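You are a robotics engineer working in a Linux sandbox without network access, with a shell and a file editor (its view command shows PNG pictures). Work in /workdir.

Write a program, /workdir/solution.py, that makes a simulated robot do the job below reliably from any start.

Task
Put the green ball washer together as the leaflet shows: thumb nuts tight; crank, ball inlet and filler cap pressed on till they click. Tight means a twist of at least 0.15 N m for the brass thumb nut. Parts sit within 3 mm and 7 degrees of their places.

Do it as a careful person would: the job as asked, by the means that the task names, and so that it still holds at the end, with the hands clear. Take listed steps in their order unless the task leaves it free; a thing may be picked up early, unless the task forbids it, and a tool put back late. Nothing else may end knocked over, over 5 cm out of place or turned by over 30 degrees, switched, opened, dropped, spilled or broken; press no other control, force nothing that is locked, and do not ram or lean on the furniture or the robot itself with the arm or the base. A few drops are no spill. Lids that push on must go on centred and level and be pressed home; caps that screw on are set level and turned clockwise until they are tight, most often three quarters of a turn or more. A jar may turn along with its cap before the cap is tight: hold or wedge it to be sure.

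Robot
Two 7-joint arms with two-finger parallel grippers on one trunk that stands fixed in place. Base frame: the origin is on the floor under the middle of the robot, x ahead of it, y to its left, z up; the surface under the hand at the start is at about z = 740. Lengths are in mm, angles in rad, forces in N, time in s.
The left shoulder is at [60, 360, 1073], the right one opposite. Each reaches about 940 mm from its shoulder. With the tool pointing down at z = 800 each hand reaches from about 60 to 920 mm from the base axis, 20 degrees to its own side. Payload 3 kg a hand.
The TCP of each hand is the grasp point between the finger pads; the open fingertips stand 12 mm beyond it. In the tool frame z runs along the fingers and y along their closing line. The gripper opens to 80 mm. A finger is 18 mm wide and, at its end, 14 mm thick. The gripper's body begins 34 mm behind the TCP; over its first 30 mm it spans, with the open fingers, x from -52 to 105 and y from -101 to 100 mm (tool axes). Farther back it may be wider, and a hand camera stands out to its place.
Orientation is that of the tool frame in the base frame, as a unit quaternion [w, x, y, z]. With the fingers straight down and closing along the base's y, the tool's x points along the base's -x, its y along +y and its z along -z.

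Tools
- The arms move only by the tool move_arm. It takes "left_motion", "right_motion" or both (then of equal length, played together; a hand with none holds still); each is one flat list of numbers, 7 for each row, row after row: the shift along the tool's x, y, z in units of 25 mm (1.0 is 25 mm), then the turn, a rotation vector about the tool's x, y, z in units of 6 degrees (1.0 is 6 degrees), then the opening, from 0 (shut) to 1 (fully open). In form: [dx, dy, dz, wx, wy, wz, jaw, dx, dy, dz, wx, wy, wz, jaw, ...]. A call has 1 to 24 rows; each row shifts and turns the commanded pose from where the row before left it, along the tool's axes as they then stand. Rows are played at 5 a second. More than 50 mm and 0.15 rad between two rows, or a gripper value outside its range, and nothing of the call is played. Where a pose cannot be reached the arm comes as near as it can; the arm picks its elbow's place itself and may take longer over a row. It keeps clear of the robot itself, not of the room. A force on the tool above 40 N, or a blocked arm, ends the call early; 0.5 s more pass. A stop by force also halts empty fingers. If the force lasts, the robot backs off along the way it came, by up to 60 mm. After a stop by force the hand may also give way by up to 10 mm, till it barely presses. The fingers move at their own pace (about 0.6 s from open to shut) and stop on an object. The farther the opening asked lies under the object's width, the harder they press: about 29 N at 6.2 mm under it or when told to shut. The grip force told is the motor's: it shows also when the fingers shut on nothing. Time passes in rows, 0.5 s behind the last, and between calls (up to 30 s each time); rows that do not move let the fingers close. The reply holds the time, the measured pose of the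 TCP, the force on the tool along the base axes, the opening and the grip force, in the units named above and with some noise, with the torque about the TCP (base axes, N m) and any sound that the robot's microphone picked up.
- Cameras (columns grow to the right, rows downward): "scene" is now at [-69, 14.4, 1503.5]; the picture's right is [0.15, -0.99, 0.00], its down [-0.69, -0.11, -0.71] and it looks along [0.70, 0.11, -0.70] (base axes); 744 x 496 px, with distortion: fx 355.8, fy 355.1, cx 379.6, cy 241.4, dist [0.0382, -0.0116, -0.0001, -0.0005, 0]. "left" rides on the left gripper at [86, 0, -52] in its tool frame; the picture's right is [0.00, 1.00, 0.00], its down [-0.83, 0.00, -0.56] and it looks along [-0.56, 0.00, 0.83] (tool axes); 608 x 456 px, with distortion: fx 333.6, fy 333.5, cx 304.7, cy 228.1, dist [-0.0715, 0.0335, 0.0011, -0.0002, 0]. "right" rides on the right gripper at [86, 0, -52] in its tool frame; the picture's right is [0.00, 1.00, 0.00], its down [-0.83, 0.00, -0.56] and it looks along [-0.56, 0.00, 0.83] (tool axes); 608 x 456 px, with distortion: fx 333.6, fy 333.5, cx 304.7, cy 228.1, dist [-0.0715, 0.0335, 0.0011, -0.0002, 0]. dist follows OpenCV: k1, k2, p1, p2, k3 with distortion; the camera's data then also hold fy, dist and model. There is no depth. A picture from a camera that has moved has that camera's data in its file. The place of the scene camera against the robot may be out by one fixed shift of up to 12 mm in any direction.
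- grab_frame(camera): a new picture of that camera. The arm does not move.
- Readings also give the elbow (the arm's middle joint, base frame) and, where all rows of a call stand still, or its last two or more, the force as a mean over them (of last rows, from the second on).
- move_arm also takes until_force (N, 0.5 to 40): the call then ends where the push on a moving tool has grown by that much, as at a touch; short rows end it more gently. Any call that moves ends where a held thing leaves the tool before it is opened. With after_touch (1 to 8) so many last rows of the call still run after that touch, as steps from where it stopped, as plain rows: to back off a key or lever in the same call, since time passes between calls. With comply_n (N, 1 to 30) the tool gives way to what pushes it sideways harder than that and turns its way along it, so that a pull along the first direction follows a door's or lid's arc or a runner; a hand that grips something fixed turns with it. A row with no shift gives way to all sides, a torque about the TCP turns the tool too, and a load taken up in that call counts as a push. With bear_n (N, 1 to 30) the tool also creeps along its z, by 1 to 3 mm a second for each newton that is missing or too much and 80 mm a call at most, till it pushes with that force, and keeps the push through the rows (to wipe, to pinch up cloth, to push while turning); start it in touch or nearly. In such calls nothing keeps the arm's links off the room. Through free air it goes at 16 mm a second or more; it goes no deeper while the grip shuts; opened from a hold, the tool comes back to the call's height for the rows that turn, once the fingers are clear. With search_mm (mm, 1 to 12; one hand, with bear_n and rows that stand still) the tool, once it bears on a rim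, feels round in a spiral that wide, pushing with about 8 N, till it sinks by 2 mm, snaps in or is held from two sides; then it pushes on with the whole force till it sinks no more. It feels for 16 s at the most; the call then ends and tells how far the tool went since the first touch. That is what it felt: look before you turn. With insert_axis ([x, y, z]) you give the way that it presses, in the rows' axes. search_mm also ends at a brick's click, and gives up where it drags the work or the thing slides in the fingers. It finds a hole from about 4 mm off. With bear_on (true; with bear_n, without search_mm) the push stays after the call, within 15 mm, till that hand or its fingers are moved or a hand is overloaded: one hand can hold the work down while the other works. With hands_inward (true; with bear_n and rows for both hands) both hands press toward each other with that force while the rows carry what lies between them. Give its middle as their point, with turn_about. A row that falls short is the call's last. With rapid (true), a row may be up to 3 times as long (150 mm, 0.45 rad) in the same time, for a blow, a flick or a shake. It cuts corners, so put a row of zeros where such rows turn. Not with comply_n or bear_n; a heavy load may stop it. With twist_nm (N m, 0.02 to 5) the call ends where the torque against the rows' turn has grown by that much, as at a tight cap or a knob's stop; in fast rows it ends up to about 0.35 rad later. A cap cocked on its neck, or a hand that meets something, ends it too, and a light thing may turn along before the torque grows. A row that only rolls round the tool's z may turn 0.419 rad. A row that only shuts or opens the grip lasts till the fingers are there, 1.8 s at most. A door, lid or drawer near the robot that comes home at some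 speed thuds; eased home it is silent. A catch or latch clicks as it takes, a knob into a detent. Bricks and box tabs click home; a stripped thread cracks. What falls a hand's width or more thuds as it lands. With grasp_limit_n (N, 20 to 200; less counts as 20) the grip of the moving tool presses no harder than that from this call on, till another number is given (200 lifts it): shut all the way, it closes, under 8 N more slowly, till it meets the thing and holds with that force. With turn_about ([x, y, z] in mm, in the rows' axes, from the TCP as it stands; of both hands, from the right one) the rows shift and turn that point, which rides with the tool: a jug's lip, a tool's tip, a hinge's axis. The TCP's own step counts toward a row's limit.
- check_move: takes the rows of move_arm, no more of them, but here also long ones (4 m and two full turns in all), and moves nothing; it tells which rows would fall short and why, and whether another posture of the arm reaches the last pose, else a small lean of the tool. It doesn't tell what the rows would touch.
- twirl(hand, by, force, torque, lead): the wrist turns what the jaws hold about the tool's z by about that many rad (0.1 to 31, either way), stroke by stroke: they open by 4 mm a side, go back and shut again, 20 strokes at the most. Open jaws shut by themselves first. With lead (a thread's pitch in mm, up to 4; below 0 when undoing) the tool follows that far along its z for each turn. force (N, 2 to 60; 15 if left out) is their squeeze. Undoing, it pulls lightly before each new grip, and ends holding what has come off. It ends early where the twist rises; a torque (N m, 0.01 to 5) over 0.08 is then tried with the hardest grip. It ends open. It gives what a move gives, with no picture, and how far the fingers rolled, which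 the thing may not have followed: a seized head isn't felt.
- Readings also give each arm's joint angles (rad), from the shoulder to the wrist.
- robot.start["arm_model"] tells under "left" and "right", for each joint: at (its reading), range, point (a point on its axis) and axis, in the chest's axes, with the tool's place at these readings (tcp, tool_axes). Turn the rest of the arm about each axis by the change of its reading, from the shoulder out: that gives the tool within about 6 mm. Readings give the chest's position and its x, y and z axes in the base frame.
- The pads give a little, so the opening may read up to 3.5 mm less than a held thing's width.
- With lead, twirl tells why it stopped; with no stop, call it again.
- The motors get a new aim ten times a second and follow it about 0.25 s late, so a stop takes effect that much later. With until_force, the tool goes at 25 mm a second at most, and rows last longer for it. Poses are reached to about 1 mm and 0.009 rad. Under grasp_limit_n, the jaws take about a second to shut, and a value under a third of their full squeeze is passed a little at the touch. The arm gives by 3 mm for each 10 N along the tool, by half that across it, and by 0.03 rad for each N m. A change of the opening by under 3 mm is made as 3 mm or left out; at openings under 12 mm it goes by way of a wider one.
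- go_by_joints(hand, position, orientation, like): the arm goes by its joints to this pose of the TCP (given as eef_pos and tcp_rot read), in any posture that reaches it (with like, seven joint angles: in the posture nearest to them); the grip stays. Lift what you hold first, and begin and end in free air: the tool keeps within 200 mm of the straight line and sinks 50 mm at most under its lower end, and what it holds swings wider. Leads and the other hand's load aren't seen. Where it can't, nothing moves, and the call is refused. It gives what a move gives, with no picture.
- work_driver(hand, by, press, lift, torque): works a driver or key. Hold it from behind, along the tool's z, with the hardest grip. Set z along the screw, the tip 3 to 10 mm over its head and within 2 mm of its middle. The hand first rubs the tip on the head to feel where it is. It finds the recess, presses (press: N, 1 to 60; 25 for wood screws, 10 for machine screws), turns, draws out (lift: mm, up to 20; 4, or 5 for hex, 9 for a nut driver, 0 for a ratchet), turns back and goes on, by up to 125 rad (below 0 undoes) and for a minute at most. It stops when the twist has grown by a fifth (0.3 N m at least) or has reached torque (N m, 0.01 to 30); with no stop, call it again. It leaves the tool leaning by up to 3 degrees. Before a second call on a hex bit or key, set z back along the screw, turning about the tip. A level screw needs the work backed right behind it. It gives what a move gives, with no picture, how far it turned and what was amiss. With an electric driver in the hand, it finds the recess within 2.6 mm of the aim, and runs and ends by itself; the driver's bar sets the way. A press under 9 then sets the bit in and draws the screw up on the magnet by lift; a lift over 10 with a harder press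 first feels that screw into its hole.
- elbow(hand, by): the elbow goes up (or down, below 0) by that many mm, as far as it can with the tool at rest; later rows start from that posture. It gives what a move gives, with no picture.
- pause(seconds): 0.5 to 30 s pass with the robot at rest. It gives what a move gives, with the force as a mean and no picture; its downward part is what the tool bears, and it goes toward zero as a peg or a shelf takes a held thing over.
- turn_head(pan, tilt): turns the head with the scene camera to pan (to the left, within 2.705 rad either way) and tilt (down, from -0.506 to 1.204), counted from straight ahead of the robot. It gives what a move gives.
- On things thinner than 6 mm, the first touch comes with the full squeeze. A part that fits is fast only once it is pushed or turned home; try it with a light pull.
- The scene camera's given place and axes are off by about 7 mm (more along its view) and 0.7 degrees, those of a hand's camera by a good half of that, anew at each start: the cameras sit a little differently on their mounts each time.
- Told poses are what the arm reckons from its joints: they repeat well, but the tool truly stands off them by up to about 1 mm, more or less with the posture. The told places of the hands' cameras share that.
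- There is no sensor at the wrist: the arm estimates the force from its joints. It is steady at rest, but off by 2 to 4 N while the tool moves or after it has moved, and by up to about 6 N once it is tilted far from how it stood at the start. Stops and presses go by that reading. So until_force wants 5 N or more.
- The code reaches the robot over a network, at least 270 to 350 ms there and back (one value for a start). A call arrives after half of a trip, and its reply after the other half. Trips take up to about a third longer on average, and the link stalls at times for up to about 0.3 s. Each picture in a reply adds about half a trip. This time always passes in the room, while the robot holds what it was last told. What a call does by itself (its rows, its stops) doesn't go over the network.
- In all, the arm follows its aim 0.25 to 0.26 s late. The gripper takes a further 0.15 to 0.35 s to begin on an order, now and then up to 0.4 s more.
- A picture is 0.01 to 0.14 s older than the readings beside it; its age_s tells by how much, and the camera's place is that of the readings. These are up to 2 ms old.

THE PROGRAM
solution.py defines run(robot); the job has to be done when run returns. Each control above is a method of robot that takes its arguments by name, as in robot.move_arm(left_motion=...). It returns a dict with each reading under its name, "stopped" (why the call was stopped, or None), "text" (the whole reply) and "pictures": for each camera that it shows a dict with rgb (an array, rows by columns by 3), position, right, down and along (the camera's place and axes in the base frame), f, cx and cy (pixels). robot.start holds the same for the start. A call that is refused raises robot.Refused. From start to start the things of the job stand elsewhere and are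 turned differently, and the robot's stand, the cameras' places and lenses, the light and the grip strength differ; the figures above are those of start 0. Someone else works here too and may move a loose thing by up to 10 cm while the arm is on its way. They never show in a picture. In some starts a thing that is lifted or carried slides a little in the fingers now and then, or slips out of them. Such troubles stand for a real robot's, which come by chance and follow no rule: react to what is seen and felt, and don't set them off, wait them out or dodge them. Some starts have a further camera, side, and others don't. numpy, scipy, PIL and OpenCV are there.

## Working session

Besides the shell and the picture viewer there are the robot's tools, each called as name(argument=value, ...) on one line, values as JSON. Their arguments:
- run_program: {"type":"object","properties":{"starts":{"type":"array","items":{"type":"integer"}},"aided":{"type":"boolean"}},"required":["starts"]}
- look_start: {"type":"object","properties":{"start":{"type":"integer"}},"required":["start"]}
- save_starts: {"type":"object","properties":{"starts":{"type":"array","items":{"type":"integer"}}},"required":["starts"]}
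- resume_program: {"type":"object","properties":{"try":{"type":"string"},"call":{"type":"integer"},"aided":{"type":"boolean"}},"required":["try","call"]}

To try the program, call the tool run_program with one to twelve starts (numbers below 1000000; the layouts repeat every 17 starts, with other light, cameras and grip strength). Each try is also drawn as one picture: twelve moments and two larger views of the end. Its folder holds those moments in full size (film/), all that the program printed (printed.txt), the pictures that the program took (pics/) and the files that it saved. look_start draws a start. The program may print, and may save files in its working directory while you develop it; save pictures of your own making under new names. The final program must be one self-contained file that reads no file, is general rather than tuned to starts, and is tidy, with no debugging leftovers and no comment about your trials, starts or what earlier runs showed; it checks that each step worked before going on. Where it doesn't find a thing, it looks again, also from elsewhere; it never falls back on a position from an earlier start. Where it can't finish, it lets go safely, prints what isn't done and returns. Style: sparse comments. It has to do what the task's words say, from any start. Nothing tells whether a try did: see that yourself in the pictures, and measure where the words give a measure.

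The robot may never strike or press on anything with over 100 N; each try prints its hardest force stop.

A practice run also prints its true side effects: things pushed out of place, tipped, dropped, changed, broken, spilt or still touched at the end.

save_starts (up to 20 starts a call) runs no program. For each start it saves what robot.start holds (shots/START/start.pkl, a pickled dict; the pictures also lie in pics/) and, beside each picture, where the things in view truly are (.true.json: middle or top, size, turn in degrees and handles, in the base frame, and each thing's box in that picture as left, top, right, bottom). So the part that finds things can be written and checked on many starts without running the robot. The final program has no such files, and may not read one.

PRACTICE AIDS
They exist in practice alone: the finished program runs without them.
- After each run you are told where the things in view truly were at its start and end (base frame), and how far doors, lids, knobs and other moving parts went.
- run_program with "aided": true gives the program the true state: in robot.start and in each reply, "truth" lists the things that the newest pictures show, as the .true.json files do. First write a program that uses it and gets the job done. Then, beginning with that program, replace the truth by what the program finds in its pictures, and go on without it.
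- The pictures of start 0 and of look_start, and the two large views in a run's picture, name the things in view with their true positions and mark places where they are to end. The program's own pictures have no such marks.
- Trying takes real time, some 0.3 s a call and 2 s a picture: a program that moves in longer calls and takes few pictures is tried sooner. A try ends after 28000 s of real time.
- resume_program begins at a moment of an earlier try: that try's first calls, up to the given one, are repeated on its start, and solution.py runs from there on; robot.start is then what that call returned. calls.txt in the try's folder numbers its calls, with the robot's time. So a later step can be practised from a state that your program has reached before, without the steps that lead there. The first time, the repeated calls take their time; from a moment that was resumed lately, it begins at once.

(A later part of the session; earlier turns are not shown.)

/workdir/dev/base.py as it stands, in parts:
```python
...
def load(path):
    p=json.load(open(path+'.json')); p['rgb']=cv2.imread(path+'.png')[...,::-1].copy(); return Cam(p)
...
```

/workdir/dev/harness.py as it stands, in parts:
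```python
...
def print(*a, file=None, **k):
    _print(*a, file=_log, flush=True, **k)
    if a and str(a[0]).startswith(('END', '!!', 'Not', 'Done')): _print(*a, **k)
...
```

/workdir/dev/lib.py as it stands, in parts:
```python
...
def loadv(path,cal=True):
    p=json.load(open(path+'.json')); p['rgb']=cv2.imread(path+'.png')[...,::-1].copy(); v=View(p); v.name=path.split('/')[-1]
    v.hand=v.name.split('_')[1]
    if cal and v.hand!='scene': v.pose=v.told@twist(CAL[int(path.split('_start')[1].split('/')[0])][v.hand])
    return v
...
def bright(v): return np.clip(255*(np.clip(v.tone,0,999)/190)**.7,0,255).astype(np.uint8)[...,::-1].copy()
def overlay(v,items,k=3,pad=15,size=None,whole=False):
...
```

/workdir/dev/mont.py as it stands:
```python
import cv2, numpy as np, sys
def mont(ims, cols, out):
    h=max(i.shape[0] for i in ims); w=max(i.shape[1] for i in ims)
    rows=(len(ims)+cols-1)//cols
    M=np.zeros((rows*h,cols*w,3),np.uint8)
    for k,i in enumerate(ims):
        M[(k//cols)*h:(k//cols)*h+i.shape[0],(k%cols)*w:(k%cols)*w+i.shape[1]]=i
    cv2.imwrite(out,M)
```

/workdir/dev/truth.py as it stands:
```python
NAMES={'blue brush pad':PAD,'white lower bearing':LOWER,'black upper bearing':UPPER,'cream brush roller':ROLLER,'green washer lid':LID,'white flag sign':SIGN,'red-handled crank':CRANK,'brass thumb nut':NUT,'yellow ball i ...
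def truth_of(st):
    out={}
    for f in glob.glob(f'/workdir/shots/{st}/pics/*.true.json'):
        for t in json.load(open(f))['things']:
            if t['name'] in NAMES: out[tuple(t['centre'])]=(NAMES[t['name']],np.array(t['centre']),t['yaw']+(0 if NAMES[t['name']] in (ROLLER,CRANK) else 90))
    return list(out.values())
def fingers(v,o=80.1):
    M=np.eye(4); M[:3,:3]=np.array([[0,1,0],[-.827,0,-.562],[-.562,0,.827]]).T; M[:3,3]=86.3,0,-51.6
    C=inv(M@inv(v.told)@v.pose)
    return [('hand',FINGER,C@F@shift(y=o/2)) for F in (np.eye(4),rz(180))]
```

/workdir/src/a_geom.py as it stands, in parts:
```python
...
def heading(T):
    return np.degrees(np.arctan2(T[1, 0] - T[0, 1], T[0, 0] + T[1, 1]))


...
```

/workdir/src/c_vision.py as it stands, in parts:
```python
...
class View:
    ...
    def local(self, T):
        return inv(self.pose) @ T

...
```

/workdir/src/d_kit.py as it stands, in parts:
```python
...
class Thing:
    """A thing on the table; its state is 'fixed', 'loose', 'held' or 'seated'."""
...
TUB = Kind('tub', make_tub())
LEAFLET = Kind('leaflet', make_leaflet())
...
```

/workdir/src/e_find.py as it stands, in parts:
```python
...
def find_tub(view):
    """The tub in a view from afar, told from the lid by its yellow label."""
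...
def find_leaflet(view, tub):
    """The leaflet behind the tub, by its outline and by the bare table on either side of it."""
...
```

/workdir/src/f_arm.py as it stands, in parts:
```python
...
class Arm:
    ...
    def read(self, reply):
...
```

```bash
cd /workdir; cat src/i_job.py; cat dev/harness.py dev/x4.py dev/build.py dev/log.sh dev/sub.py
```

```text
# ---------------------------------------------------------------- handling parts

class Job:
    def __init__(self, robot):
        self.bench = Bench(robot)
        self.steps = leaflet_steps()

    def prepare(self):
        bench = self.bench
        bench.find_fixtures()
        for arm in bench.arms[::-1]:
            bench.calibrate(arm)
            bench.survey(arm, 0, 2)
        for arm in bench.arms:
            bench.survey(arm, 2, None)

    # ------------------------------------------------------------ taking and leaving

    def fetch(self, seat):
        """Looks closely at the part that suits a seat best and picks it up."""
        bench = self.bench
        if seat.kind in bench.missing():
            bench.seek(seat.kind, next((p for kind, p in bench.mistakes[::-1] if kind is seat.kind), bench.tub.middle))
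        if not bench.loose(seat.kind):
            raise Trouble(f'no {seat.kind.name} was found')
        plan = plan_for(bench, bench.loose(seat.kind), seat)
        if plan is None:
            raise Trouble(f'no way to bring the {seat.kind.name} to its seat')
        arm, grip, kind = plan.arm, plan.grip, seat.kind
        tool = plan.start @ grip.pose
        hover = shift(z=max(45, bench.level + CLEAR + 16 - tool[2, 3])) @ tool
        arm.jaw = min(80, grip.width + 12)
        bench.travel(arm, hover)
        seen = [t for t in bench.observe(arm) if t.kind is kind and distance(t.pose, plan.start) < 10]
        pose = seen and kind.nearest(seen[0].pose, plan.start)
        if not seen or angle(pose, plan.start) > 12:
            raise Trouble(f'the {kind.name} is not where it was')
        thing, tool = seen[0], pose @ grip.pose
        if room_for(bench, tool, arm.jaw, bench.cloud(thing))[1] < 1.5:
            raise Trouble(f'no room to take the {kind.name}')
        arm.move(placed(tool, (*tool[:2, 3], arm.aim[2, 3])), 30)
        if arm.feel(tool, 10) > 3:
            arm.move(hover, 40)
            raise Trouble(f'the hand met something at the {kind.name}')
        arm.set_jaw(0)
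        if not -5 < arm.opening - grip.width < 3:
            arm.set_jaw(grip.width + 12)
            arm.move(hover, 40)
            raise Trouble(f'the fingers missed the {kind.name}')
        held = inv(arm.pose) @ pose
        arm.held, arm.grip, thing.state = thing, between(held, placed(inv(grip.pose), held[:3, 3]), 0.5), 'held'
        arm.grip[1, 3] = inv(grip.pose)[1, 3]
        arm.width = grip.width
        self.check_grip(arm, bench.look(arm))
        if thing.rest:
            bench.things.append(thing.rest)
            thing.rest = None
        arm.rise(hover[2, 3] + 25 - arm.aim[2, 3])
        self.check_grip(arm, bench.look(arm))
        return plan

    def check_grip(self, arm, view):
        """Measures how the held part sits in the fingers, going by its known height in them."""
        thing, tool = arm.held, inv(arm.mount)
        up = inv(view.pose)[:3, 2]
        about = pose_of(apply(tool @ arm.grip, thing.kind.solid.middle), np.c_[np.cross(tool[:3, 1], up), tool[:3, 1], up])
        T, share = fit_pose(view, thing, tool @ arm.grip, (1.5, 0.3, 0.03, 0.3, 0.5, 0.3), (7, 5, 3, 2, 2), about)
        arm.grip = arm.mount @ T
        view.blockers[-1] = (thing, thing.kind.solid, T)
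        return share

    def let_go(self, arm, state, rise):
        thing = arm.held
        thing.pose, thing.state = arm.pose @ arm.grip, state
        arm.held = None
        arm.set_jaw(arm.width + 6)
        arm.rise(rise)

    def set_down(self, arm, pose):
        bench, thing = self.bench, arm.held
        bench.travel(arm, shift(z=CLEAR - 4) @ pose @ inv(arm.grip))
        bench.observe(arm)
        self.check_grip(arm, bench.look(arm))
        tool = pose @ inv(arm.grip)
        arm.feel(shift(z=3) @ tool, 10)
        arm.feel(shift(z=-1) @ tool, 6, 5)
        self.let_go(arm, 'loose', CLEAR)
        thing.pose, thing.range = pose, np.inf

    # ------------------------------------------------------------ fitting

    def seat_pose(self, view, seat):
        """Brings the washer's pose up to date from a view, truest round a seat, and returns the seat's."""
        bench = self.bench
        about = bench.tub.pose @ shift(*seat.pose[:3, 3])
        bodies = [t for t in bench.things if t is bench.tub or t.kind is LID and t.state == 'seated']

        def moved(x):
            return about @ shift(*x[:2]) @ rz(x[2]) @ inv(about)

        x, shares = fit_edges([(view, t, t.kind.solid, lambda x, t=t: view.local(moved(x) @ t.pose)) for t in bodies],
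                              (2, 2, 0.5), (8, 5, 3, 2, 2))
        print('     washer', x, np.round(shares, 2))  #dbg
        if max(shares) > 0.35:
            for thing in bench.things:
                if thing is bench.tub or thing.state == 'seated':
                    thing.pose = moved(x) @ thing.pose
                    note(view, thing, view.local(thing.pose)) if thing in bodies else None  #dbg
        return bench.tub.pose @ seat.pose

    def enter(self, arm, seat, pose):
        """Brings the held part into its seat as far as it goes lightly; returns its pose there and how far it is from home."""
        bench = self.bench
        way = bench.tub.pose[:3, :3] @ seat.way

        def out(length):
            return shift(*way * length) @ pose @ inv(arm.grip)

        def left():
            return (arm.pose - out(0))[:3, 3] @ way

        bench.travel(arm, out(seat.entry + 10))
        for attempt in range(3):
            for _ in range(3):
                view = bench.look(arm)
                self.check_grip(arm, view)
                pose = seat.kind.nearest(self.seat_pose(view, seat), pose)
                if distance(out(seat.entry + 10), arm.pose) < 2.5 and angle(out(0), arm.pose) < 1.5:
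                    break
                arm.move(out(seat.entry + 10), 25)
            arm.line_up(out(seat.entry + 3), way)
            rise = room_for(bench, out(0), arm.width + 6, bench.cloud(), seat.drop)[0]
            arm.feel(shift(*way * (rise - seat.entry - 3)) @ arm.aim, 8)
            print('   rise', rise, 'left', round(left(), 1))  #dbg
            if left() > max(rise + 2.5, seat.short):
                arm.search(-way, 3 + attempt)
                arm.feel(shift(*way * min(0, rise - left())) @ arm.aim, 8)
                print('   SEARCHED', (arm.pose - out(0))[:3, 3])  #dbg
            if left() < max(rise + 2.5, seat.short):
                return pose, left()
            arm.move(out(seat.entry + 10), 25)
        raise Trouble(f'the {seat.name} does not go in')

    def insert(self, arm, seat, pose):
        bench, thing = self.bench, arm.held
        arm.clicked = False
        pose, left = self.enter(arm, seat, pose)
        if seat.kind is NUT:
            self.screw(arm, left)
        elif seat.press and not arm.clicked:
            arm.feel(shift(*-22 * bench.tub.pose[:3, :3] @ seat.way) @ arm.aim, seat.press, 10)
            print('   pressed', (arm.pose @ arm.grip - pose)[:3, 3], arm.clicked)  #dbg
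        self.let_go(arm, 'seated', seat.entry + 25 - left)
        thing.pose, seat.thing = pose, thing
        view = bench.look(arm)
        fit_pose(view, thing, view.local(seat.kind.nearest(self.seat_pose(view, seat), pose)), (1, 1, 3, 2, 2, 2), (6, 4, 3, 2))
        if seat.press and not arm.clicked:
            self.press_home(arm, seat)
        seat.done = True

    def press_home(self, arm, seat):
        """Presses a part with the fingertips till it clicks."""
        bench = self.bench
        way = bench.tub.pose[:3, :3] @ seat.way
        if seat.kind is CRANK:
            tool, arm.jaw = bench.tub.pose @ shift(0, -98.3, 72) @ rz(90) @ DOWN, 0
        else:
            top = seat.kind.solid.corners[:, 2].max()
            tool = placed(rz(heading(arm.aim @ DOWN)) @ DOWN, apply(bench.tub.pose @ seat.pose, (top + 12) * Z))
            arm.jaw = 41 if seat.kind is INLET else 0
        bench.travel(arm, shift(*15 * way) @ tool)
        helper = seat.kind is CRANK and self.brace(arm)
        for force in (28, 36):
            if not arm.clicked:
                arm.feel(shift(*-25 * way) @ tool, force, 10)
                print('   pushed', (arm.pose - tool)[:3, 3], arm.clicked)  #dbg
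                arm.move(shift(*15 * way) @ tool, 25)
        if helper:
            helper.move(shift(*-8 * way) @ helper.aim, 25)
            helper.rise(60)

    def brace(self, arm):
        """Sets the other hand's fingers against the tub's left side, so that it can't slide away from the crank."""
        bench = self.bench
        helper, tool = bench.arms[0], bench.tub.pose @ shift(0, 69.5, 90) @ rz(-90) @ DOWN
        helper.jaw = 0
        bench.travel(helper, tool @ shift(x=8), alone=False)
        helper.feel(tool, 5, 10)
        return helper

    def screw(self, arm, high):
        """Turns the held nut down its stud, stroke by stroke, till it is tight."""
        axis, home = shift(*(arm.pose @ arm.grip)[:3, 3]), arm.pose

        def tool(turned, down):
            return shift(z=-min(down, high)) @ axis @ rz(turned) @ inv(axis) @ home

        def stroke(stop, step, lead):
            turns = np.linspace(now, stop, 1 + int(np.ceil(abs(stop - now) / step)))
            return [tool(turned, down + lead * (now - turned) / 360) for turned in turns]

        first, last = swing_of(self.bench, arm, lambda turned: tool(turned, high))
        print('   swing', first, last)  #dbg
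        now, down = 0, 0.0
        while down < high + 3 and first - last >= 50:
            if now - last < min(90, first - last):
                arm.jaw = 30
                arm.play([arm.aim] + stroke(first, 21, 0)[1:], touching=True, rapid=True)
                now = first
            arm.jaw, stop = 0, last
            if down < high + 0.2:
                stop = max(last, now - 360 * (high + 0.3 - down))
                if arm.play([arm.aim] + stroke(stop, 21, 1)[1:], touching=True, rapid=True):
                    break
            elif self.slips_round(arm, stroke(stop, 12, 1)):
                return
            now, down = stop, down + (now - stop) / 360
            print('   now', round(now), 'down', round(down, 2), 'of', round(high, 2))  #dbg
        raise Trouble('a thumb nut does not get tight')

    def slips_round(self, arm, poses):
        """Turns on in small steps till the nut holds out against the full grip: then its corners pry the fingers apart."""
        least = np.inf
        for pose in poses:
            arm.play([pose], touching=True)
            least = min(least, arm.opening)
            print('      M', arm.moment[2])  #dbg
            if arm.opening > least + 0.5:
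                return True
        return False

    def recover(self):
        """Clears up after a step that went wrong."""
        bench = self.bench
        for arm in bench.arms:
            if arm.held and arm.lost_grip():
                bench.things.remove(arm.held)
                bench.mistakes.append((arm.held.kind, apply(arm.pose @ arm.grip, arm.held.kind.solid.middle)))
                arm.held = None
                arm.rise(30)
            elif arm.held:
                raise Trouble('stuck with a part')

    def install(self, seat):
        for _ in range(8):
            try:
                plan = self.fetch(seat)
                if plan.direct:
                    return self.insert(plan.arm, seat, plan.stop)
                self.set_down(plan.arm, plan.stop)
            except Trouble as trouble:
                print('TROUBLE', trouble)
                self.recover()
        raise Trouble(f'the {seat.name} could not be fitted')
# ======== DEV HARNESS ========
import pickle, time, io, base64, sys, traceback, os
np.set_printoptions(suppress=True, precision=2, linewidth=200)
KINDS = {k.name: k for k in list(globals().values()) if isinstance(k, Kind)}
PICS = []
_print = print
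_log = open('log.txt', 'w')
def print(*a, file=None, **k):
    _print(*a, file=_log, flush=True, **k)
    if a and str(a[0]).startswith(('END', '!!', 'Not', 'Done')): _print(*a, **k)
VERBOSE = globals().get('VERBOSE', 1)
def P6(T): return f"[{T[0,3]:.1f} {T[1,3]:.1f} {T[2,3]:.1f} | " + ' '.join(f'{a:.1f}' for a in np.degrees(rotvec(T))) + ']'
class Spy:
    def __init__(s, robot, n=0):
        s.r = robot; s.start = robot.start; s.Refused = robot.Refused; s.n = n; s.t = 0; s.truth = robot.start.get('truth'); s.hard = 0
    def __getattr__(s, name):
        f = getattr(s.r, name)
        def call(**k):
            o = f(**k); s.n += 1
            s.t = o.get('t', s.t)
            if o.get('truth'): s.truth = o['truth']
            if name == 'grab_frame':
                o['pictures'][k['camera']]['no'] = s.n; PICS.append(s.n)
                if VERBOSE: print(f"  #{s.n} pic {k['camera']}")
            elif 'left_eef_pos' in o:
                h = k.get('hand') or ('left' if 'left_motion' in k else 'right')
                extra = {a: (round(b, 3) if isinstance(b, float) else b) for a, b in k.items() if 'motion' not in a and a not in ('hand', 'like', 'position', 'orientation')}
                lines = [l for l in o['text'].split('\n') if not l.startswith(('t:', 'left_', 'right_', 'chest', 'head', 'stops so')) and 'joints allow' not in l and l.strip()]
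                if VERBOSE or o['stopped'] or lines:
                    print(f"  #{s.n} {s.t:.0f}s {name[:4]} {h[0]} n{len(k.get(h + '_motion', [])) // 7} {o[h + '_eef_pos']} F{o[h + '_wrist_force']} {'M' + str(o[h + '_moment']) if 'twist_nm' in k or name != 'move_arm' else ''} o{o[h + '_opening']} g{o[h + '_finger_force']} q3 {o[h + '_joint angles'][2]:.1f}", extra or '', ' '.join(lines).replace('the force on the tool changed by as much as was asked; the commanded pose now lies on the row', 'TOUCH').replace("'s line, as far along as the tool got", '')[:400])
            return o
        return call
class Pk(pickle.Pickler):
    def persistent_id(s, o):
        if isinstance(o, Kind): return 'K' + o.name
        if isinstance(o, Spy): return 'robot'
        if isinstance(o, type) and o.__name__ in globals() and globals()[o.__name__] is o and o.__name__ not in ('Rotation',): return 'C' + o.__name__
def checkpoint(obj, spy, tag):
    b = io.BytesIO(); Pk(b).dump((spy.n, obj)); open(f'state_{spy.n:04d}_{tag}.pkl', 'wb').write(b.getvalue())
def restore(data, spy):
    class U(pickle.Unpickler):
        def persistent_load(s, i): return spy if i == 'robot' else KINDS[i[1:]] if i[0] == 'K' else globals()[i[1:]]
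    n, obj = U(io.BytesIO(data)).load(); spy.n = n
    return obj
_vinit = View.__init__
def _v(self, picture, level=740.0):
    _vinit(self, picture, level); self.no = picture.get('no', 0)
View.__init__ = _v
FITS = []
def note(view, thing, T, tag=''):
    FITS.append((view.no, thing.kind.name, T, tag, [(getattr(getattr(o, 'kind', None), 'name', 'finger'), B) for o, s, B in view.blockers if o is not thing]))
_fit_pose = fit_pose
def fit_pose(view, thing, T, *a, **k):
    R, share = _fit_pose(view, thing, T, *a, **k)
    note(view, thing, R, f'{share:.2f}')
    m = shift(*thing.kind.solid.middle)
    if VERBOSE: print(f"     fit {thing.kind.name} {P6(inv(T @ m) @ R @ m)} share {share:.2f} like {likeness(view, thing, thing.kind.solid, R):.2f}")
    return R, share
_spot = spot
def spot(sight, kind, allowed):
    r = _spot(sight, kind, allowed)
    if r[0] and r[1] + r[2] > 1.0:
        print(f"     spot {kind.name} {r[0].middle.round(1)} yaw {heading(r[0].pose):.0f} {r[1]:.2f}+{r[2]:.2f} vis {in_sight(sight.view, None, kind.solid, r[0].pose):.2f} range {np.linalg.norm(r[0].middle - sight.view.pose[:3, 3]):.0f}")
        note(sight.view, r[0], sight.view.local(r[0].pose), f'spot {r[1]:.2f}+{r[2]:.2f}')
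    return r
_observe = Bench.observe
def _o(self, arm, *a, **k):
    before = {t: t.middle for t in self.things}; t0 = time.process_time()
    r = _observe(self, arm, *a, **k)
    print(f"     observe {time.process_time() - t0:.1f}s", ' '.join(f"{t.kind.name.split()[-1][:4]}{np.linalg.norm(t.middle - before[t]):.1f}" if t in before else '+' + t.kind.name for t in r), ' '.join(f'LOST {t.kind.name} {p}' for t, p in before.items() if not any(u.kind is t.kind and np.linalg.norm(u.middle - p) < 6 for u in self.things)))
    return r
Bench.observe = _o
_cal = Bench.calibrate
_fit_edges = fit_edges
def fit_edges(sightings, slack, *a, **k):
    x, sh = _fit_edges(sightings, slack, *a, **k)
    if len(slack) >= 10: print('     joint', x[:10], np.round(sh, 2))
    return x, sh
def _c(self, arm):
    _cal(self, arm); print('CAL', arm.name, P6(arm.camera_error), arm.bias, 'tub', P6(self.tub.pose), 'leaflet', P6(self.leaflet.pose))
Bench.calibrate = _c
_plan_for = plan_for
def plan_for(bench, things, seat, *a, **k):
    t0 = time.process_time(); p = _plan_for(bench, things, seat, *a, **k)
    print(f'PLAN {seat.name} {time.process_time() - t0:.1f}s', p and f"cost {p.cost:.1f} {p.arm.name} w{p.grip.width} from {P6(p.start)} to {P6(p.stop)} direct {p.direct} tool {P6(p.start @ p.grip.pose @ DOWN)} -> {P6(p.stop @ p.grip.pose @ DOWN)}")
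    return p
_run = globals().get('run')
def run(robot):
    spy = Spy(robot); t0 = time.time(); c0 = time.process_time()
    try:
        if 'STATE' in globals():
            obj = restore(base64.b64decode(STATE), spy)
            for arm in getattr(obj, 'bench', obj).arms:
                was = arm.pose
                if 'left_eef_pos' in robot.start: arm.read(robot.start)
                else: arm.read(robot.pause(seconds=0.5)); spy.n += 1
                assert distance(was, arm.pose) < 3, f'replay drifted {arm.name} {distance(was, arm.pose):.0f}'
            for a, b in zip(sum(obj.steps, []), sum(leaflet_steps(), [])): a.__dict__.update({k: v for k, v in b.__dict__.items() if k not in ('thing', 'done')})
            resumed(obj, spy)
        else:
            globals().get('main', _run)(spy)
    except Exception:
        print('!!', traceback.format_exc()[-900:])
    _print('TROUBLES', [l.strip()[8:] for l in open('log.txt') if l.startswith('TROUBLE')])
    pickle.dump((PICS, FITS), open('fits.pkl', 'wb'))
    print(f'END calls {spy.n} robot time {spy.t:.0f} real {time.time() - t0:.0f} cpu {time.process_time() - c0:.0f}')
SEATS = globals().get('SEATS', (0, 99))
def work(j, spy):
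    seats = [s for step in j.steps for s in step]
    for i, s in enumerate(seats[:SEATS[1]]):
        if not s.done:
            print('=====', s.name); j.install(s); checkpoint(j, spy, f's{i}')
    for a in j.bench.arms: j.bench.park(a)
def main(spy):
    j = Job(spy); j.prepare(); checkpoint(j, spy, 'survey'); work(j, spy)
def resumed(j, spy): work(j, spy)
"""build.py [final] | [extra.py ...] [state.pkl]"""
import sys,glob,base64
src='\n\n'.join(open(f).read().strip('\n')+'\n' for f in sorted(glob.glob('/workdir/src/*.py')))
if sys.argv[1:]==['final']: src='\n'.join(l for l in src.split('\n') if not l.endswith('#dbg'))
else:
    src+='\n\n'+open('/workdir/dev/harness.py').read()
    for a in sys.argv[1:]:
        src+='\n\n'+(f"STATE = {base64.b64encode(open(a,'rb').read())!r}\n" if a.endswith('.pkl') else open(a).read())
open('/workdir/solution.py','w').write(src); compile(src,'solution.py','exec'); print(len(src.split('\n')),'lines')
#!/bin/bash
# log.sh RUN [from-regex] : compact log
sed -n "/${2:-=====}/,\$p" /workdir/runs/$1*/log.txt | grep -v ' pic ' | sed "s/{'until_force': \([0-9.]*\)}/u\1/; s/ q3 [-0-9.]*//; s/ move / /; s/, / /g; s/  */ /g" | cut -c1-${W:-190}
def sub(p,a,b):
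    p='/workdir/src/'+[f for f in __import__('os').listdir('/workdir/src') if f.startswith(p)][0] if len(p)==1 else p
    s=open(p).read(); assert s.count(a)>=1,(p,a); open(p,'w').write(s.replace(a,b))
```

```bash
cd /workdir; cat dev/show.py dev/tp.py dev/lib.py dev/q3.py; ls shots shots/0 shots/0/pics runs/024_start1 | head -80
```

```text
"""show.py RUN call[w|c] ... : overlays of the fits made in those pictures (w whole picture, c colour classes)"""
exec(open('/workdir/dev/lib.py').read())
KINDS={k.name:k for k in list(globals().values()) if isinstance(k,Kind)}
def load_run(run):
    d=glob.glob(f'/workdir/runs/{run}*')[0]
    pics,fits=pickle.load(open(d+'/fits.pkl','rb'))
    files=[f[:-4] for f in sorted(glob.glob(d+'/pics/*.png'),key=lambda f:int(f.split('/')[-1].split('_')[0])) if not f.split('/')[-1].startswith('000')]
    return dict(zip(pics[::-1],files[::-1])),fits
def view_of(files,fits,no):
    v=loadv(files[no],False); v.name=str(no); v.no=no
    for n,k,T,tag,bl in fits:
        if n==no: v.blockers=[(k2,KINDS[k2].solid if k2 in KINDS else FINGER,B) for k2,B in bl]; break
    return v
if __name__=='__main__':
    files,fits=load_run(sys.argv[1]); ims=[]; n=len(sys.argv)-2; size=760 if n<=2 else 600 if n<=6 else 420
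    for a in sys.argv[2:]:
        no=int(a.rstrip('wcnl')); v=view_of(files,fits,no)
        mine=[f for f in fits if f[0]==no]
        if 'l' in a: mine=mine[-1:]
        if 'c' in a: ims.append(cv2.resize(PAL[v.colours][::-1,::-1],None,fx=size/608,fy=size/608,interpolation=cv2.INTER_NEAREST)); continue
        pts=[]
        for _,k,T,tag,bl in mine:
            v.blockers=[(k2,KINDS[k2].solid if k2 in KINDS else FINGER,B) for k2,B in bl]
            q=apply(T,KINDS[k].solid.seen_edges(inv(T)[:3,3])[0]); pts.append(v.project(q[v.shows(q,'me')]))
        uv=np.concatenate(pts) if pts else np.zeros((0,2))
        lo,hi=(np.zeros(2),v.size*1.) if 'w' in a or not len(uv) else (uv.min(0)-25,uv.max(0)+25)
        k=size/(hi-lo).max()
        im=cv2.warpAffine(bright(v),np.array([[-k,0,hi[0]*k],[0,-k,hi[1]*k]]),tuple(((hi-lo)*k).astype(int)),flags=cv2.INTER_CUBIC)
        if 'n' not in a:
            for p in uv: cv2.circle(im,tuple(np.round((hi-p)*k*16).astype(int)),8 if k<2 else 13,(0,0,255),-1,cv2.LINE_AA,4)
        cv2.putText(im,a+' '+' '.join(f[3] for f in mine[-2:]),(3,14),0,.5,(0,255,255),1); ims.append(im)
    mont(ims,min(n,2 if n in (2,4) else 3 if n<=9 else 4),'/workdir/v/a.png')
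"""offline planning test on the true layouts"""
exec(open('/workdir/dev/lib.py').read()); exec(open('/workdir/dev/truth.py').read())
def P6(T): return f"[{T[0,3]:.0f} {T[1,3]:.0f} {T[2,3]:.0f}|" + ' '.join(f'{a:.0f}' for a in np.degrees(rotvec(T))) + ']'
class R: pass
L=pickle.load(open('/workdir/dev/leaflets.pkl','rb')); L.update({1:shift(935,150,740),7:shift(938,0,740)@rz(4),8:shift(930,-40,740),9:shift(930,150,740),15:shift(920,190,740)})
def world(st):
    r=R(); r.start=pickle.load(open(f'/workdir/shots/{st}/start.pkl','rb'))
    j=Job(r); b=j.bench
    b.tub=Thing(TUB,shift(720,150 if st in (7,9,12,14) else 50,740),'fixed'); b.leaflet=Thing(LEAFLET,L[st],'fixed'); b.things=[b.tub,b.leaflet]
    for k,p,yaw in truth_of(st):
        if any(t.kind is k and np.linalg.norm(t.middle[:2]-p[:2])<5 for t in b.things): continue
        stand,_,rest=k.stands[0]; base=shift(p[0],p[1],740)@rz(yaw)@shift(*-apply(stand,k.solid.middle)[:2])
        b.things.append(Thing(k,base@stand,'loose',rest and Thing(rest,base,'fixed')))
        b.ground+=[p[:2]+12*np.array(w) for w in ((1,0),(-1,0),(0,1),(0,-1))]
    return j
if __name__=='__main__':
  for st in map(int,sys.argv[1:]):
    j=world(st); b=j.bench; out=[]; t0=time.time()
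    for step in j.steps:
        for seat in step:
            for n in range(4):
                if not b.loose(seat.kind): out.append(seat.name+' unseen'); break
                p=plan_for(b,b.loose(seat.kind),seat) if seat.kind.grips else None
                th=p.thing if p else b.loose(seat.kind)[0]
                if th.rest: b.things.append(th.rest); th.rest=None
                if p:
                    T=p.stop@p.grip.pose; tilt=np.degrees(np.arccos(-T[2,2]))
                    out.append(f"{''.join(w[0] for w in seat.name.split())}:{p.arm.name[0]}{p.cost:.0f}/t{tilt:.0f}"+(f"r{room_for(b,T,p.grip.width+6,b.cloud(),seat.drop)[0]:.0f}" if p.direct else f"@{p.stop[0,3]:.0f},{p.stop[1,3]:.0f}"))
                elif seat.kind.grips: out.append(seat.name.upper()+' NONE')
                if p is None or p.direct: th.pose,th.state=b.tub.pose@seat.pose,'seated'; break
                th.pose=p.stop
    print(st,f'{time.time()-t0:.0f}s',' '.join(out))
import sys,glob,time,json,os,pickle; sys.path.insert(0,'/workdir/dev')
from mont import mont
for _f in sorted(glob.glob('/workdir/src/*.py')): exec(compile(open(_f).read(),_f,'exec'))
np.set_printoptions(suppress=True,precision=2,linewidth=200)
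CAL={0:{'right':np.array([-1.013,-0.718,-3.963,-.363,-.247,.222]),'left':np.array([2.135,-0.684,-1.02,-.547,.379,-.057])},
     7:{'right':np.array([2.489,-2.893,-4.444,-.103,-.548,.017]),'left':np.array([-4.301,1.965,2.829,-.197,-.336,.207])}}
def loadv(path,cal=True):
    p=json.load(open(path+'.json')); p['rgb']=cv2.imread(path+'.png')[...,::-1].copy(); v=View(p); v.name=path.split('/')[-1]
    v.hand=v.name.split('_')[1]
    if cal and v.hand!='scene': v.pose=v.told@twist(CAL[int(path.split('_start')[1].split('/')[0])][v.hand])
    return v
def V(n,run='007_start0',cal=True):
    return loadv(glob.glob(f'/workdir/runs/{run}/pics/{n:03d}_*.png')[0][:-4],cal)
PAL=np.array([(110,110,110),(0,170,0),(255,60,0),(0,230,255),(0,0,255),(0,0,0),(255,255,255),(40,100,160),(160,110,90),(255,255,0)],np.uint8)
def bright(v): return np.clip(255*(np.clip(v.tone,0,999)/190)**.7,0,255).astype(np.uint8)[...,::-1].copy()
def overlay(v,items,k=3,pad=15,size=None,whole=False):
    pts=[]
    for s,T in items:
        p=s.seen_edges(inv(T)[:3,3])[0]; q=apply(T,p); pts.append(v.project(q[v.shows(q,T)]))
    uv=np.concatenate(pts) if pts else np.zeros((0,2))
    if len(uv)==0 or whole: lo,hi=np.zeros(2),v.size*1.
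    else: lo=uv.min(0)-pad; hi=uv.max(0)+pad
    if size: k=size/(hi-lo).max()
    M=np.array([[-k,0,hi[0]*k],[0,-k,hi[1]*k]])
    im=cv2.warpAffine(bright(v),M,tuple(((hi-lo)*k).astype(int)),flags=cv2.INTER_CUBIC)
    for p in uv: cv2.circle(im,tuple(np.round((hi-p)*k*16).astype(int)),10 if k<2 else 14,(0,0,255),-1,cv2.LINE_AA,4)
    cv2.putText(im,getattr(v,'name',''),(3,14),0,.5,(0,255,255),1)
    return im
exec(open('/workdir/dev/lib.py').read())
def P6(T): return f"[{T[0,3]:.0f} {T[1,3]:.0f} {heading(T):.0f}]"
L=pickle.load(open('/workdir/dev/leaflets.pkl','rb'))
ims=[]
fs=[sorted(glob.glob(f'/workdir/runs/{r}/pics/*scene.png'))[1] for r in ('024_start1','024_start8','024_start3','024_start7','018_start0','012_start9')]+[f'/workdir/shots/{s}/pics/000_scene.png' for s in (2,4,5,6,10,11,12,13,14,15,16)]
for f in fs:
    v=loadv(f[:-4],False); T=find_tub(v)
    if T is None: print(f,'no tub'); continue
    t0=time.time(); tub=Thing(TUB,T,'fixed'); l=find_leaflet(v,tub); print(f.split('/')[3],P6(tub.pose),P6(l),round(time.time()-t0,1))
    ims.append(overlay(v,[(LEAFLET.solid,v.local(l))],size=230)[::-1,::-1].copy())
mont(ims,6,'/workdir/v/a.png')
runs/024_start1:
calls.txt
film
film.png
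fits.pkl
log.txt
pics
printed.txt
solution.py
state_0038_survey.pkl
state_0058_s0.pkl
state_0078_s1.pkl
state_0101_s2.pkl
state_0136_s3.pkl
state_0156_s4.pkl

shots:
0
1
10
11
12
13
14
15
16
2
3
4
5
6
7
8
9

shots/0:
pics
start.pkl

shots/0/pics:
000_left.json
000_left.png
000_left.true.json
000_right.json
000_right.png
000_right.true.json
000_scene.json
000_scene.png
000_scene.true.json
```

View /workdir/start0/pics/000_scene.png

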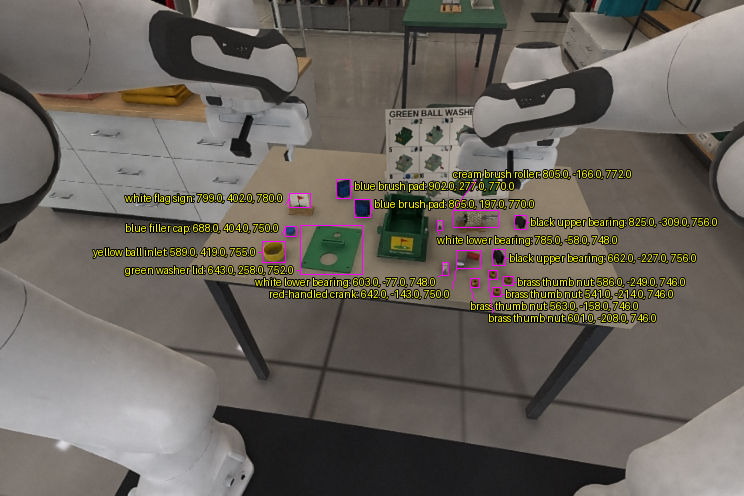

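```bash
cd /workdir; python3 -c "
import json
d=json.load(open('shots/0/pics/000_scene.true.json'))
print(json.dumps(d)[:3500])"; cat dev/truth.py
```

```text
{"time_s": 0.0, "things": [{"name": "blue brush pad", "centre": [805.0, 197.0, 770.0], "size": [50.0, 18.0, 60.0], "yaw": -88.0, "tilt": 0, "foot_top_z": [740.0, 800.0], "box": [354, 199, 370, 217]}, {"name": "white lower bearing", "centre": [603.0, -77.0, 748.0], "size": [14.0, 34.0, 16.0], "yaw": -86.0, "tilt": 0, "foot_top_z": [740.0, 756.0], "box": [442, 262, 448, 275]}, {"name": "black upper bearing", "centre": [662.0, -227.0, 756.0], "size": [14.0, 34.0, 31.0], "yaw": -66.0, "tilt": 0, "foot_top_z": [740.0, 771.0], "box": [492, 249, 505, 265]}, {"name": "blue brush pad", "centre": [902.0, 277.0, 770.0], "size": [50.0, 18.0, 60.0], "yaw": -55.0, "tilt": 0, "foot_top_z": [740.0, 800.0], "box": [336, 179, 350, 198]}, {"name": "white lower bearing", "centre": [785.0, -58.0, 748.0], "size": [14.0, 34.0, 16.0], "yaw": -89.0, "tilt": 0, "foot_top_z": [740.0, 756.0], "box": [437, 220, 442, 230]}, {"name": "black upper bearing", "centre": [825.0, -309.0, 756.0], "size": [14.0, 34.0, 31.0], "yaw": -58.0, "tilt": 0, "foot_top_z": [740.0, 771.0], "box": [514, 215, 526, 229]}, {"name": "cream brush roller", "centre": [805.0, -166.0, 772.0], "size": [52.0, 52.0, 143.0], "yaw": 13.0, "tilt": 90, "foot_top_z": [743.0, 801.0], "box": [453, 210, 498, 227]}, {"name": "green washer lid", "centre": [643.0, 258.0, 752.0], "size": [148.0, 182.0, 25.0], "yaw": -91.0, "tilt": 0, "foot_top_z": [740.0, 765.0], "box": [300, 225, 362, 274]}, {"name": "white flag sign", "centre": [799.0, 402.0, 780.0], "size": [60.0, 4.0, 70.0], "yaw": -87.0, "tilt": 0, "foot_top_z": [745.0, 815.0], "box": [289, 193, 310, 207]}, {"name": "red-handled crank",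 "centre": [642.0, -143.0, 750.0], "size": [62.0, 20.0, 55.0], "yaw": -14.0, "tilt": 90, "foot_top_z": [740.0, 760.0], "box": [456, 250, 480, 268]}, {"name": "brass thumb nut", "centre": [541.0, -214.0, 746.0], "size": [22.0, 22.0, 12.0], "yaw": -89.0, "tilt": 0, "foot_top_z": [740.0, 752.0], "box": [492, 287, 501, 296]}, {"name": "brass thumb nut", "centre": [586.0, -249.0, 746.0], "size": [22.0, 22.0, 12.0], "yaw": -84.0, "tilt": 0, "foot_top_z": [740.0, 752.0], "box": [503, 276, 513, 285]}, {"name": "brass thumb nut", "centre": [563.0, -158.0, 746.0], "size": [22.0, 22.0, 12.0], "yaw": -107.0, "tilt": 0, "foot_top_z": [740.0, 752.0], "box": [470, 278, 479, 287]}, {"name": "brass thumb nut", "centre": [601.0, -208.0, 746.0], "size": [22.0, 22.0, 12.0], "yaw": -95.0, "tilt": 0, "foot_top_z": [740.0, 752.0], "box": [488, 270, 497, 279]}, {"name": "yellow ball inlet", "centre": [589.0, 419.0, 755.0], "size": [58.0, 58.0, 31.0], "yaw": -69.0, "tilt": 0, "foot_top_z": [740.0, 771.0], "box": [262, 241, 285, 262]}, {"name": "blue filler cap", "centre": [688.0, 404.0, 750.0], "size": [30.0, 30.0, 20.0], "yaw": -56.0, "tilt": 0, "foot_top_z": [740.0, 760.0], "box": [285, 226, 296, 236]}]}
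NAMES={'blue brush pad':PAD,'white lower bearing':LOWER,'black upper bearing':UPPER,'cream brush roller':ROLLER,'green washer lid':LID,'white flag sign':SIGN,'red-handled crank':CRANK,'brass thumb nut':NUT,'yellow ball inlet':INLET,'blue filler cap':CAP}
def truth_of(st):
    out={}
    for f in glob.glob(f'/workdir/shots/{st}/pics/*.true.json'):
        for t in json.load(open(f))['things']:
            if t['name'] in NAMES: out[tuple(t['centre'])]=(NAMES[t['name']],np.array(t['centre']),t['yaw']+(0 if NAMES[t['name']] in (ROLLER,CRANK) else 90))
    return list(out.values())
def fingers(v,o=80.1):
    M=np.eye(4); M[:3,:3]=np.array([[0,1,0],[-.827,0,-.562],[-.562,0,.827]]).T; M[:3,3]=86.3,0,-51.6
    C=inv(M@inv(v.told)@v.pose)
    return [('hand',FINGER,C@F@shift(y=o/2)) for F in (np.eye(4),rz(180))]
```

```bash
cd /workdir; export OMP_NUM_THREADS=1 OPENBLAS_NUM_THREADS=1; cat > dev/q4.py <<'E'
exec(open('/workdir/dev/lib.py').read())
ims=[]
for r in ('024_start1','024_start8'):
    fs=sorted(glob.glob(f'/workdir/runs/{r}/pics/*.png'))
    print([f.split('/')[-1] for f in fs[:20]])
    for f in fs[3:15]:
        v=loadv(f[:-4],False); im=cv2.resize(bright(v),(304,228)); 
        if v.hand!='scene': im=im[::-1,::-1].copy()
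        cv2.putText(im,v.name,(3,14),0,.5,(0,255,255),1); ims.append(im)
mont(ims,6,'/workdir/v/a.png')
E
python3 dev/q4.py
```

```text
['000_left.png', '000_right.png', '000_scene.png', '004_scene.png', '007_right.png', '009_right.png', '013_right.png', '016_right.png', '020_right.png', '023_right.png', '025_right.png', '030_left.png', '033_left.png', '037_left.png', '040_left.png', '044_left.png', '047_left.png', '049_left.png', '052_left.png', '054_left.png']
['000_left.png', '000_right.png', '000_scene.png', '004_scene.png', '007_right.png', '009_right.png', '013_right.png', '016_right.png', '020_right.png', '023_right.png', '026_right.png', '030_left.png', '033_left.png', '037_left.png', '040_left.png', '044_left.png', '047_left.png', '049_left.png', '052_left.png', '054_left.png']
```

View /workdir/v/a.png

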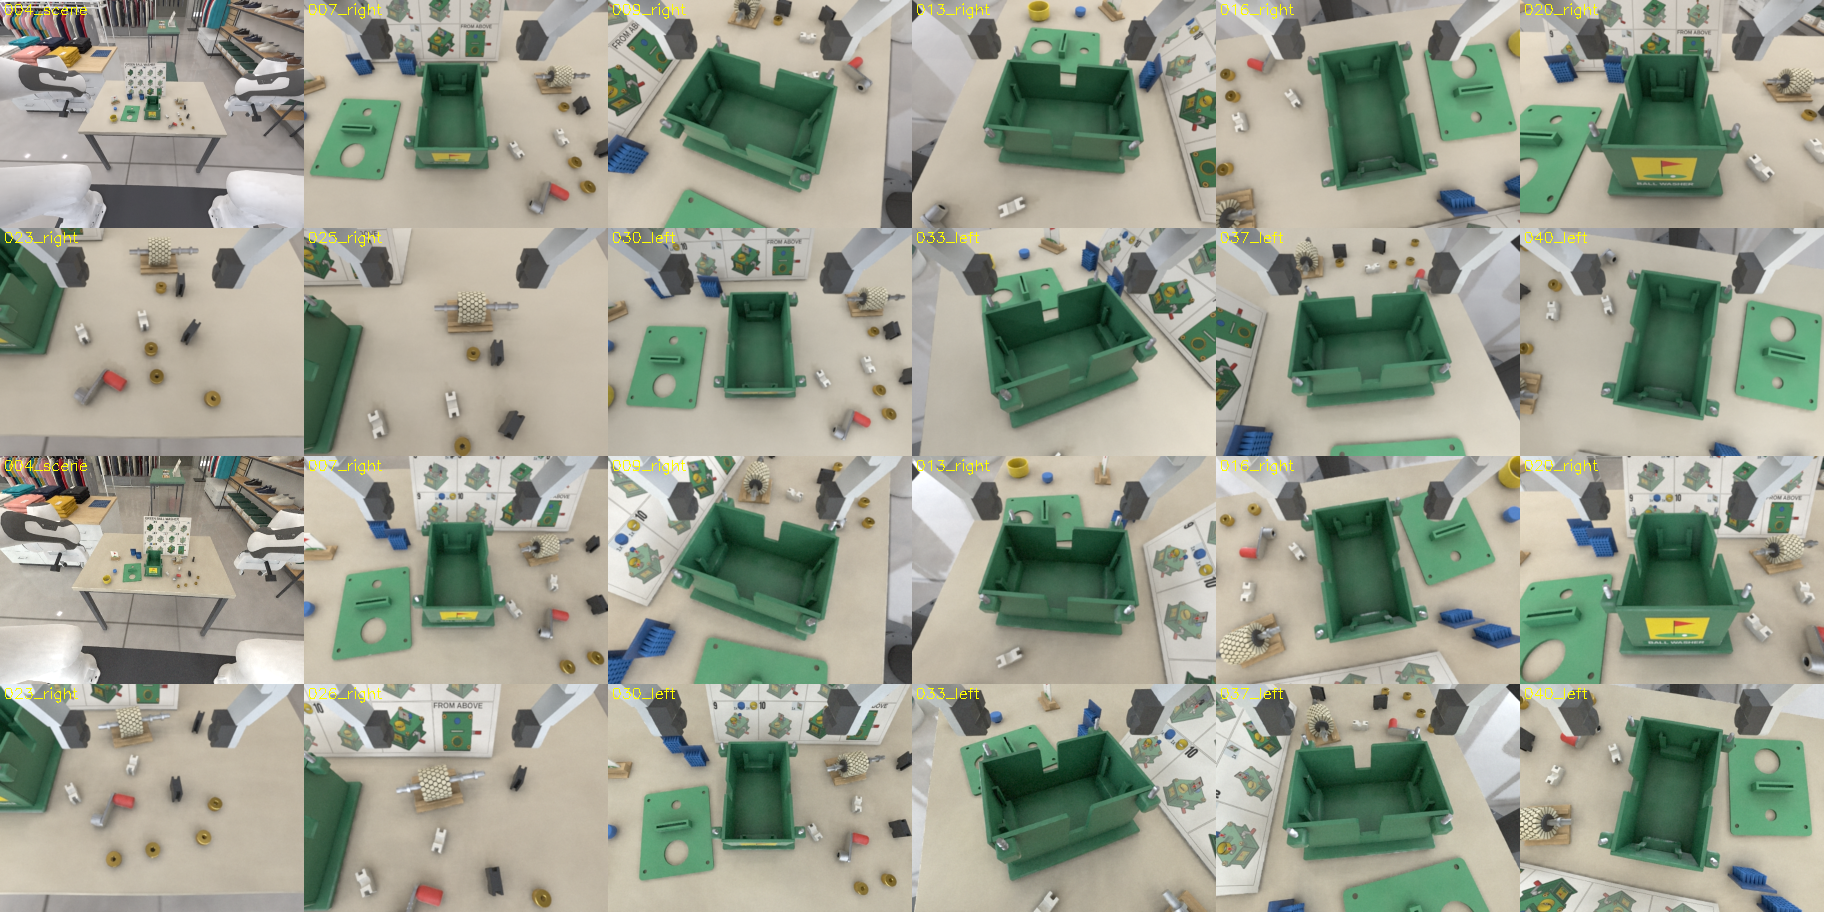

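```bash
cd /workdir; export OMP_NUM_THREADS=1 OPENBLAS_NUM_THREADS=1; grep CAL runs/024_start8/log.txt runs/024_start1/log.txt; cat > dev/q4.py <<'E'
exec(open('/workdir/dev/lib.py').read())
ims=[]
for r in ('024_start1','024_start8'):
    v=loadv(f'/workdir/runs/{r}/pics/004_scene',False); T=find_tub(v); tub=Thing(TUB,T,'fixed'); l=find_leaflet(v,tub)
    ims.append(overlay(v,[(LEAFLET.solid,v.local(l)),(TUB.solid,v.local(T))],size=700)[::-1,::-1].copy()); print(T[:3,3],l[:3,3],heading(l))
mont(ims,2,'/workdir/v/a.png')
E
python3 dev/q4.py
```

```text
runs/024_start8/log.txt:CAL right [-1.2 -1.4 -8.1 | -0.2 -0.1 0.3] [ 0.12 -0.46  0.1 ] tub [719.4 49.5 740.4 | 0.0 0.0 -0.0] leaflet [776.3 325.0 740.4 | 0.0 0.0 8.0]
runs/024_start8/log.txt:CAL left [-2.9 -3.2 7.9 | 0.3 0.1 0.1] [-0.9   0.53 -0.  ] tub [719.8 49.3 740.3 | 0.0 0.0 0.2] leaflet [776.7 324.7 740.3 | 0.0 0.0 8.0]
runs/024_start1/log.txt:CAL right [-0.4 -2.4 -2.7 | -0.2 -0.2 -0.4] [ 0.19 -0.17 -0.05] tub [720.1 49.8 740.6 | 0.0 0.0 -0.1] leaflet [1200.6 -391.1 740.6 | 0.0 0.0 3.0]
runs/024_start1/log.txt:CAL left [-1.8 1.5 0.4 | -0.5 0.2 0.4] [-0.77  0.08  0.  ] tub [719.9 49.6 740.5 | 0.0 0.0 0.0] leaflet [1200.4 -391.3 740.5 | 0.0 0.0 3.0]
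[715.98  45.59 740.  ] [939.98 145.59 740.  ] -6.000000000000001
[720.5   56.64 740.  ] [880.5  -48.36 740.  ] 0.0
```

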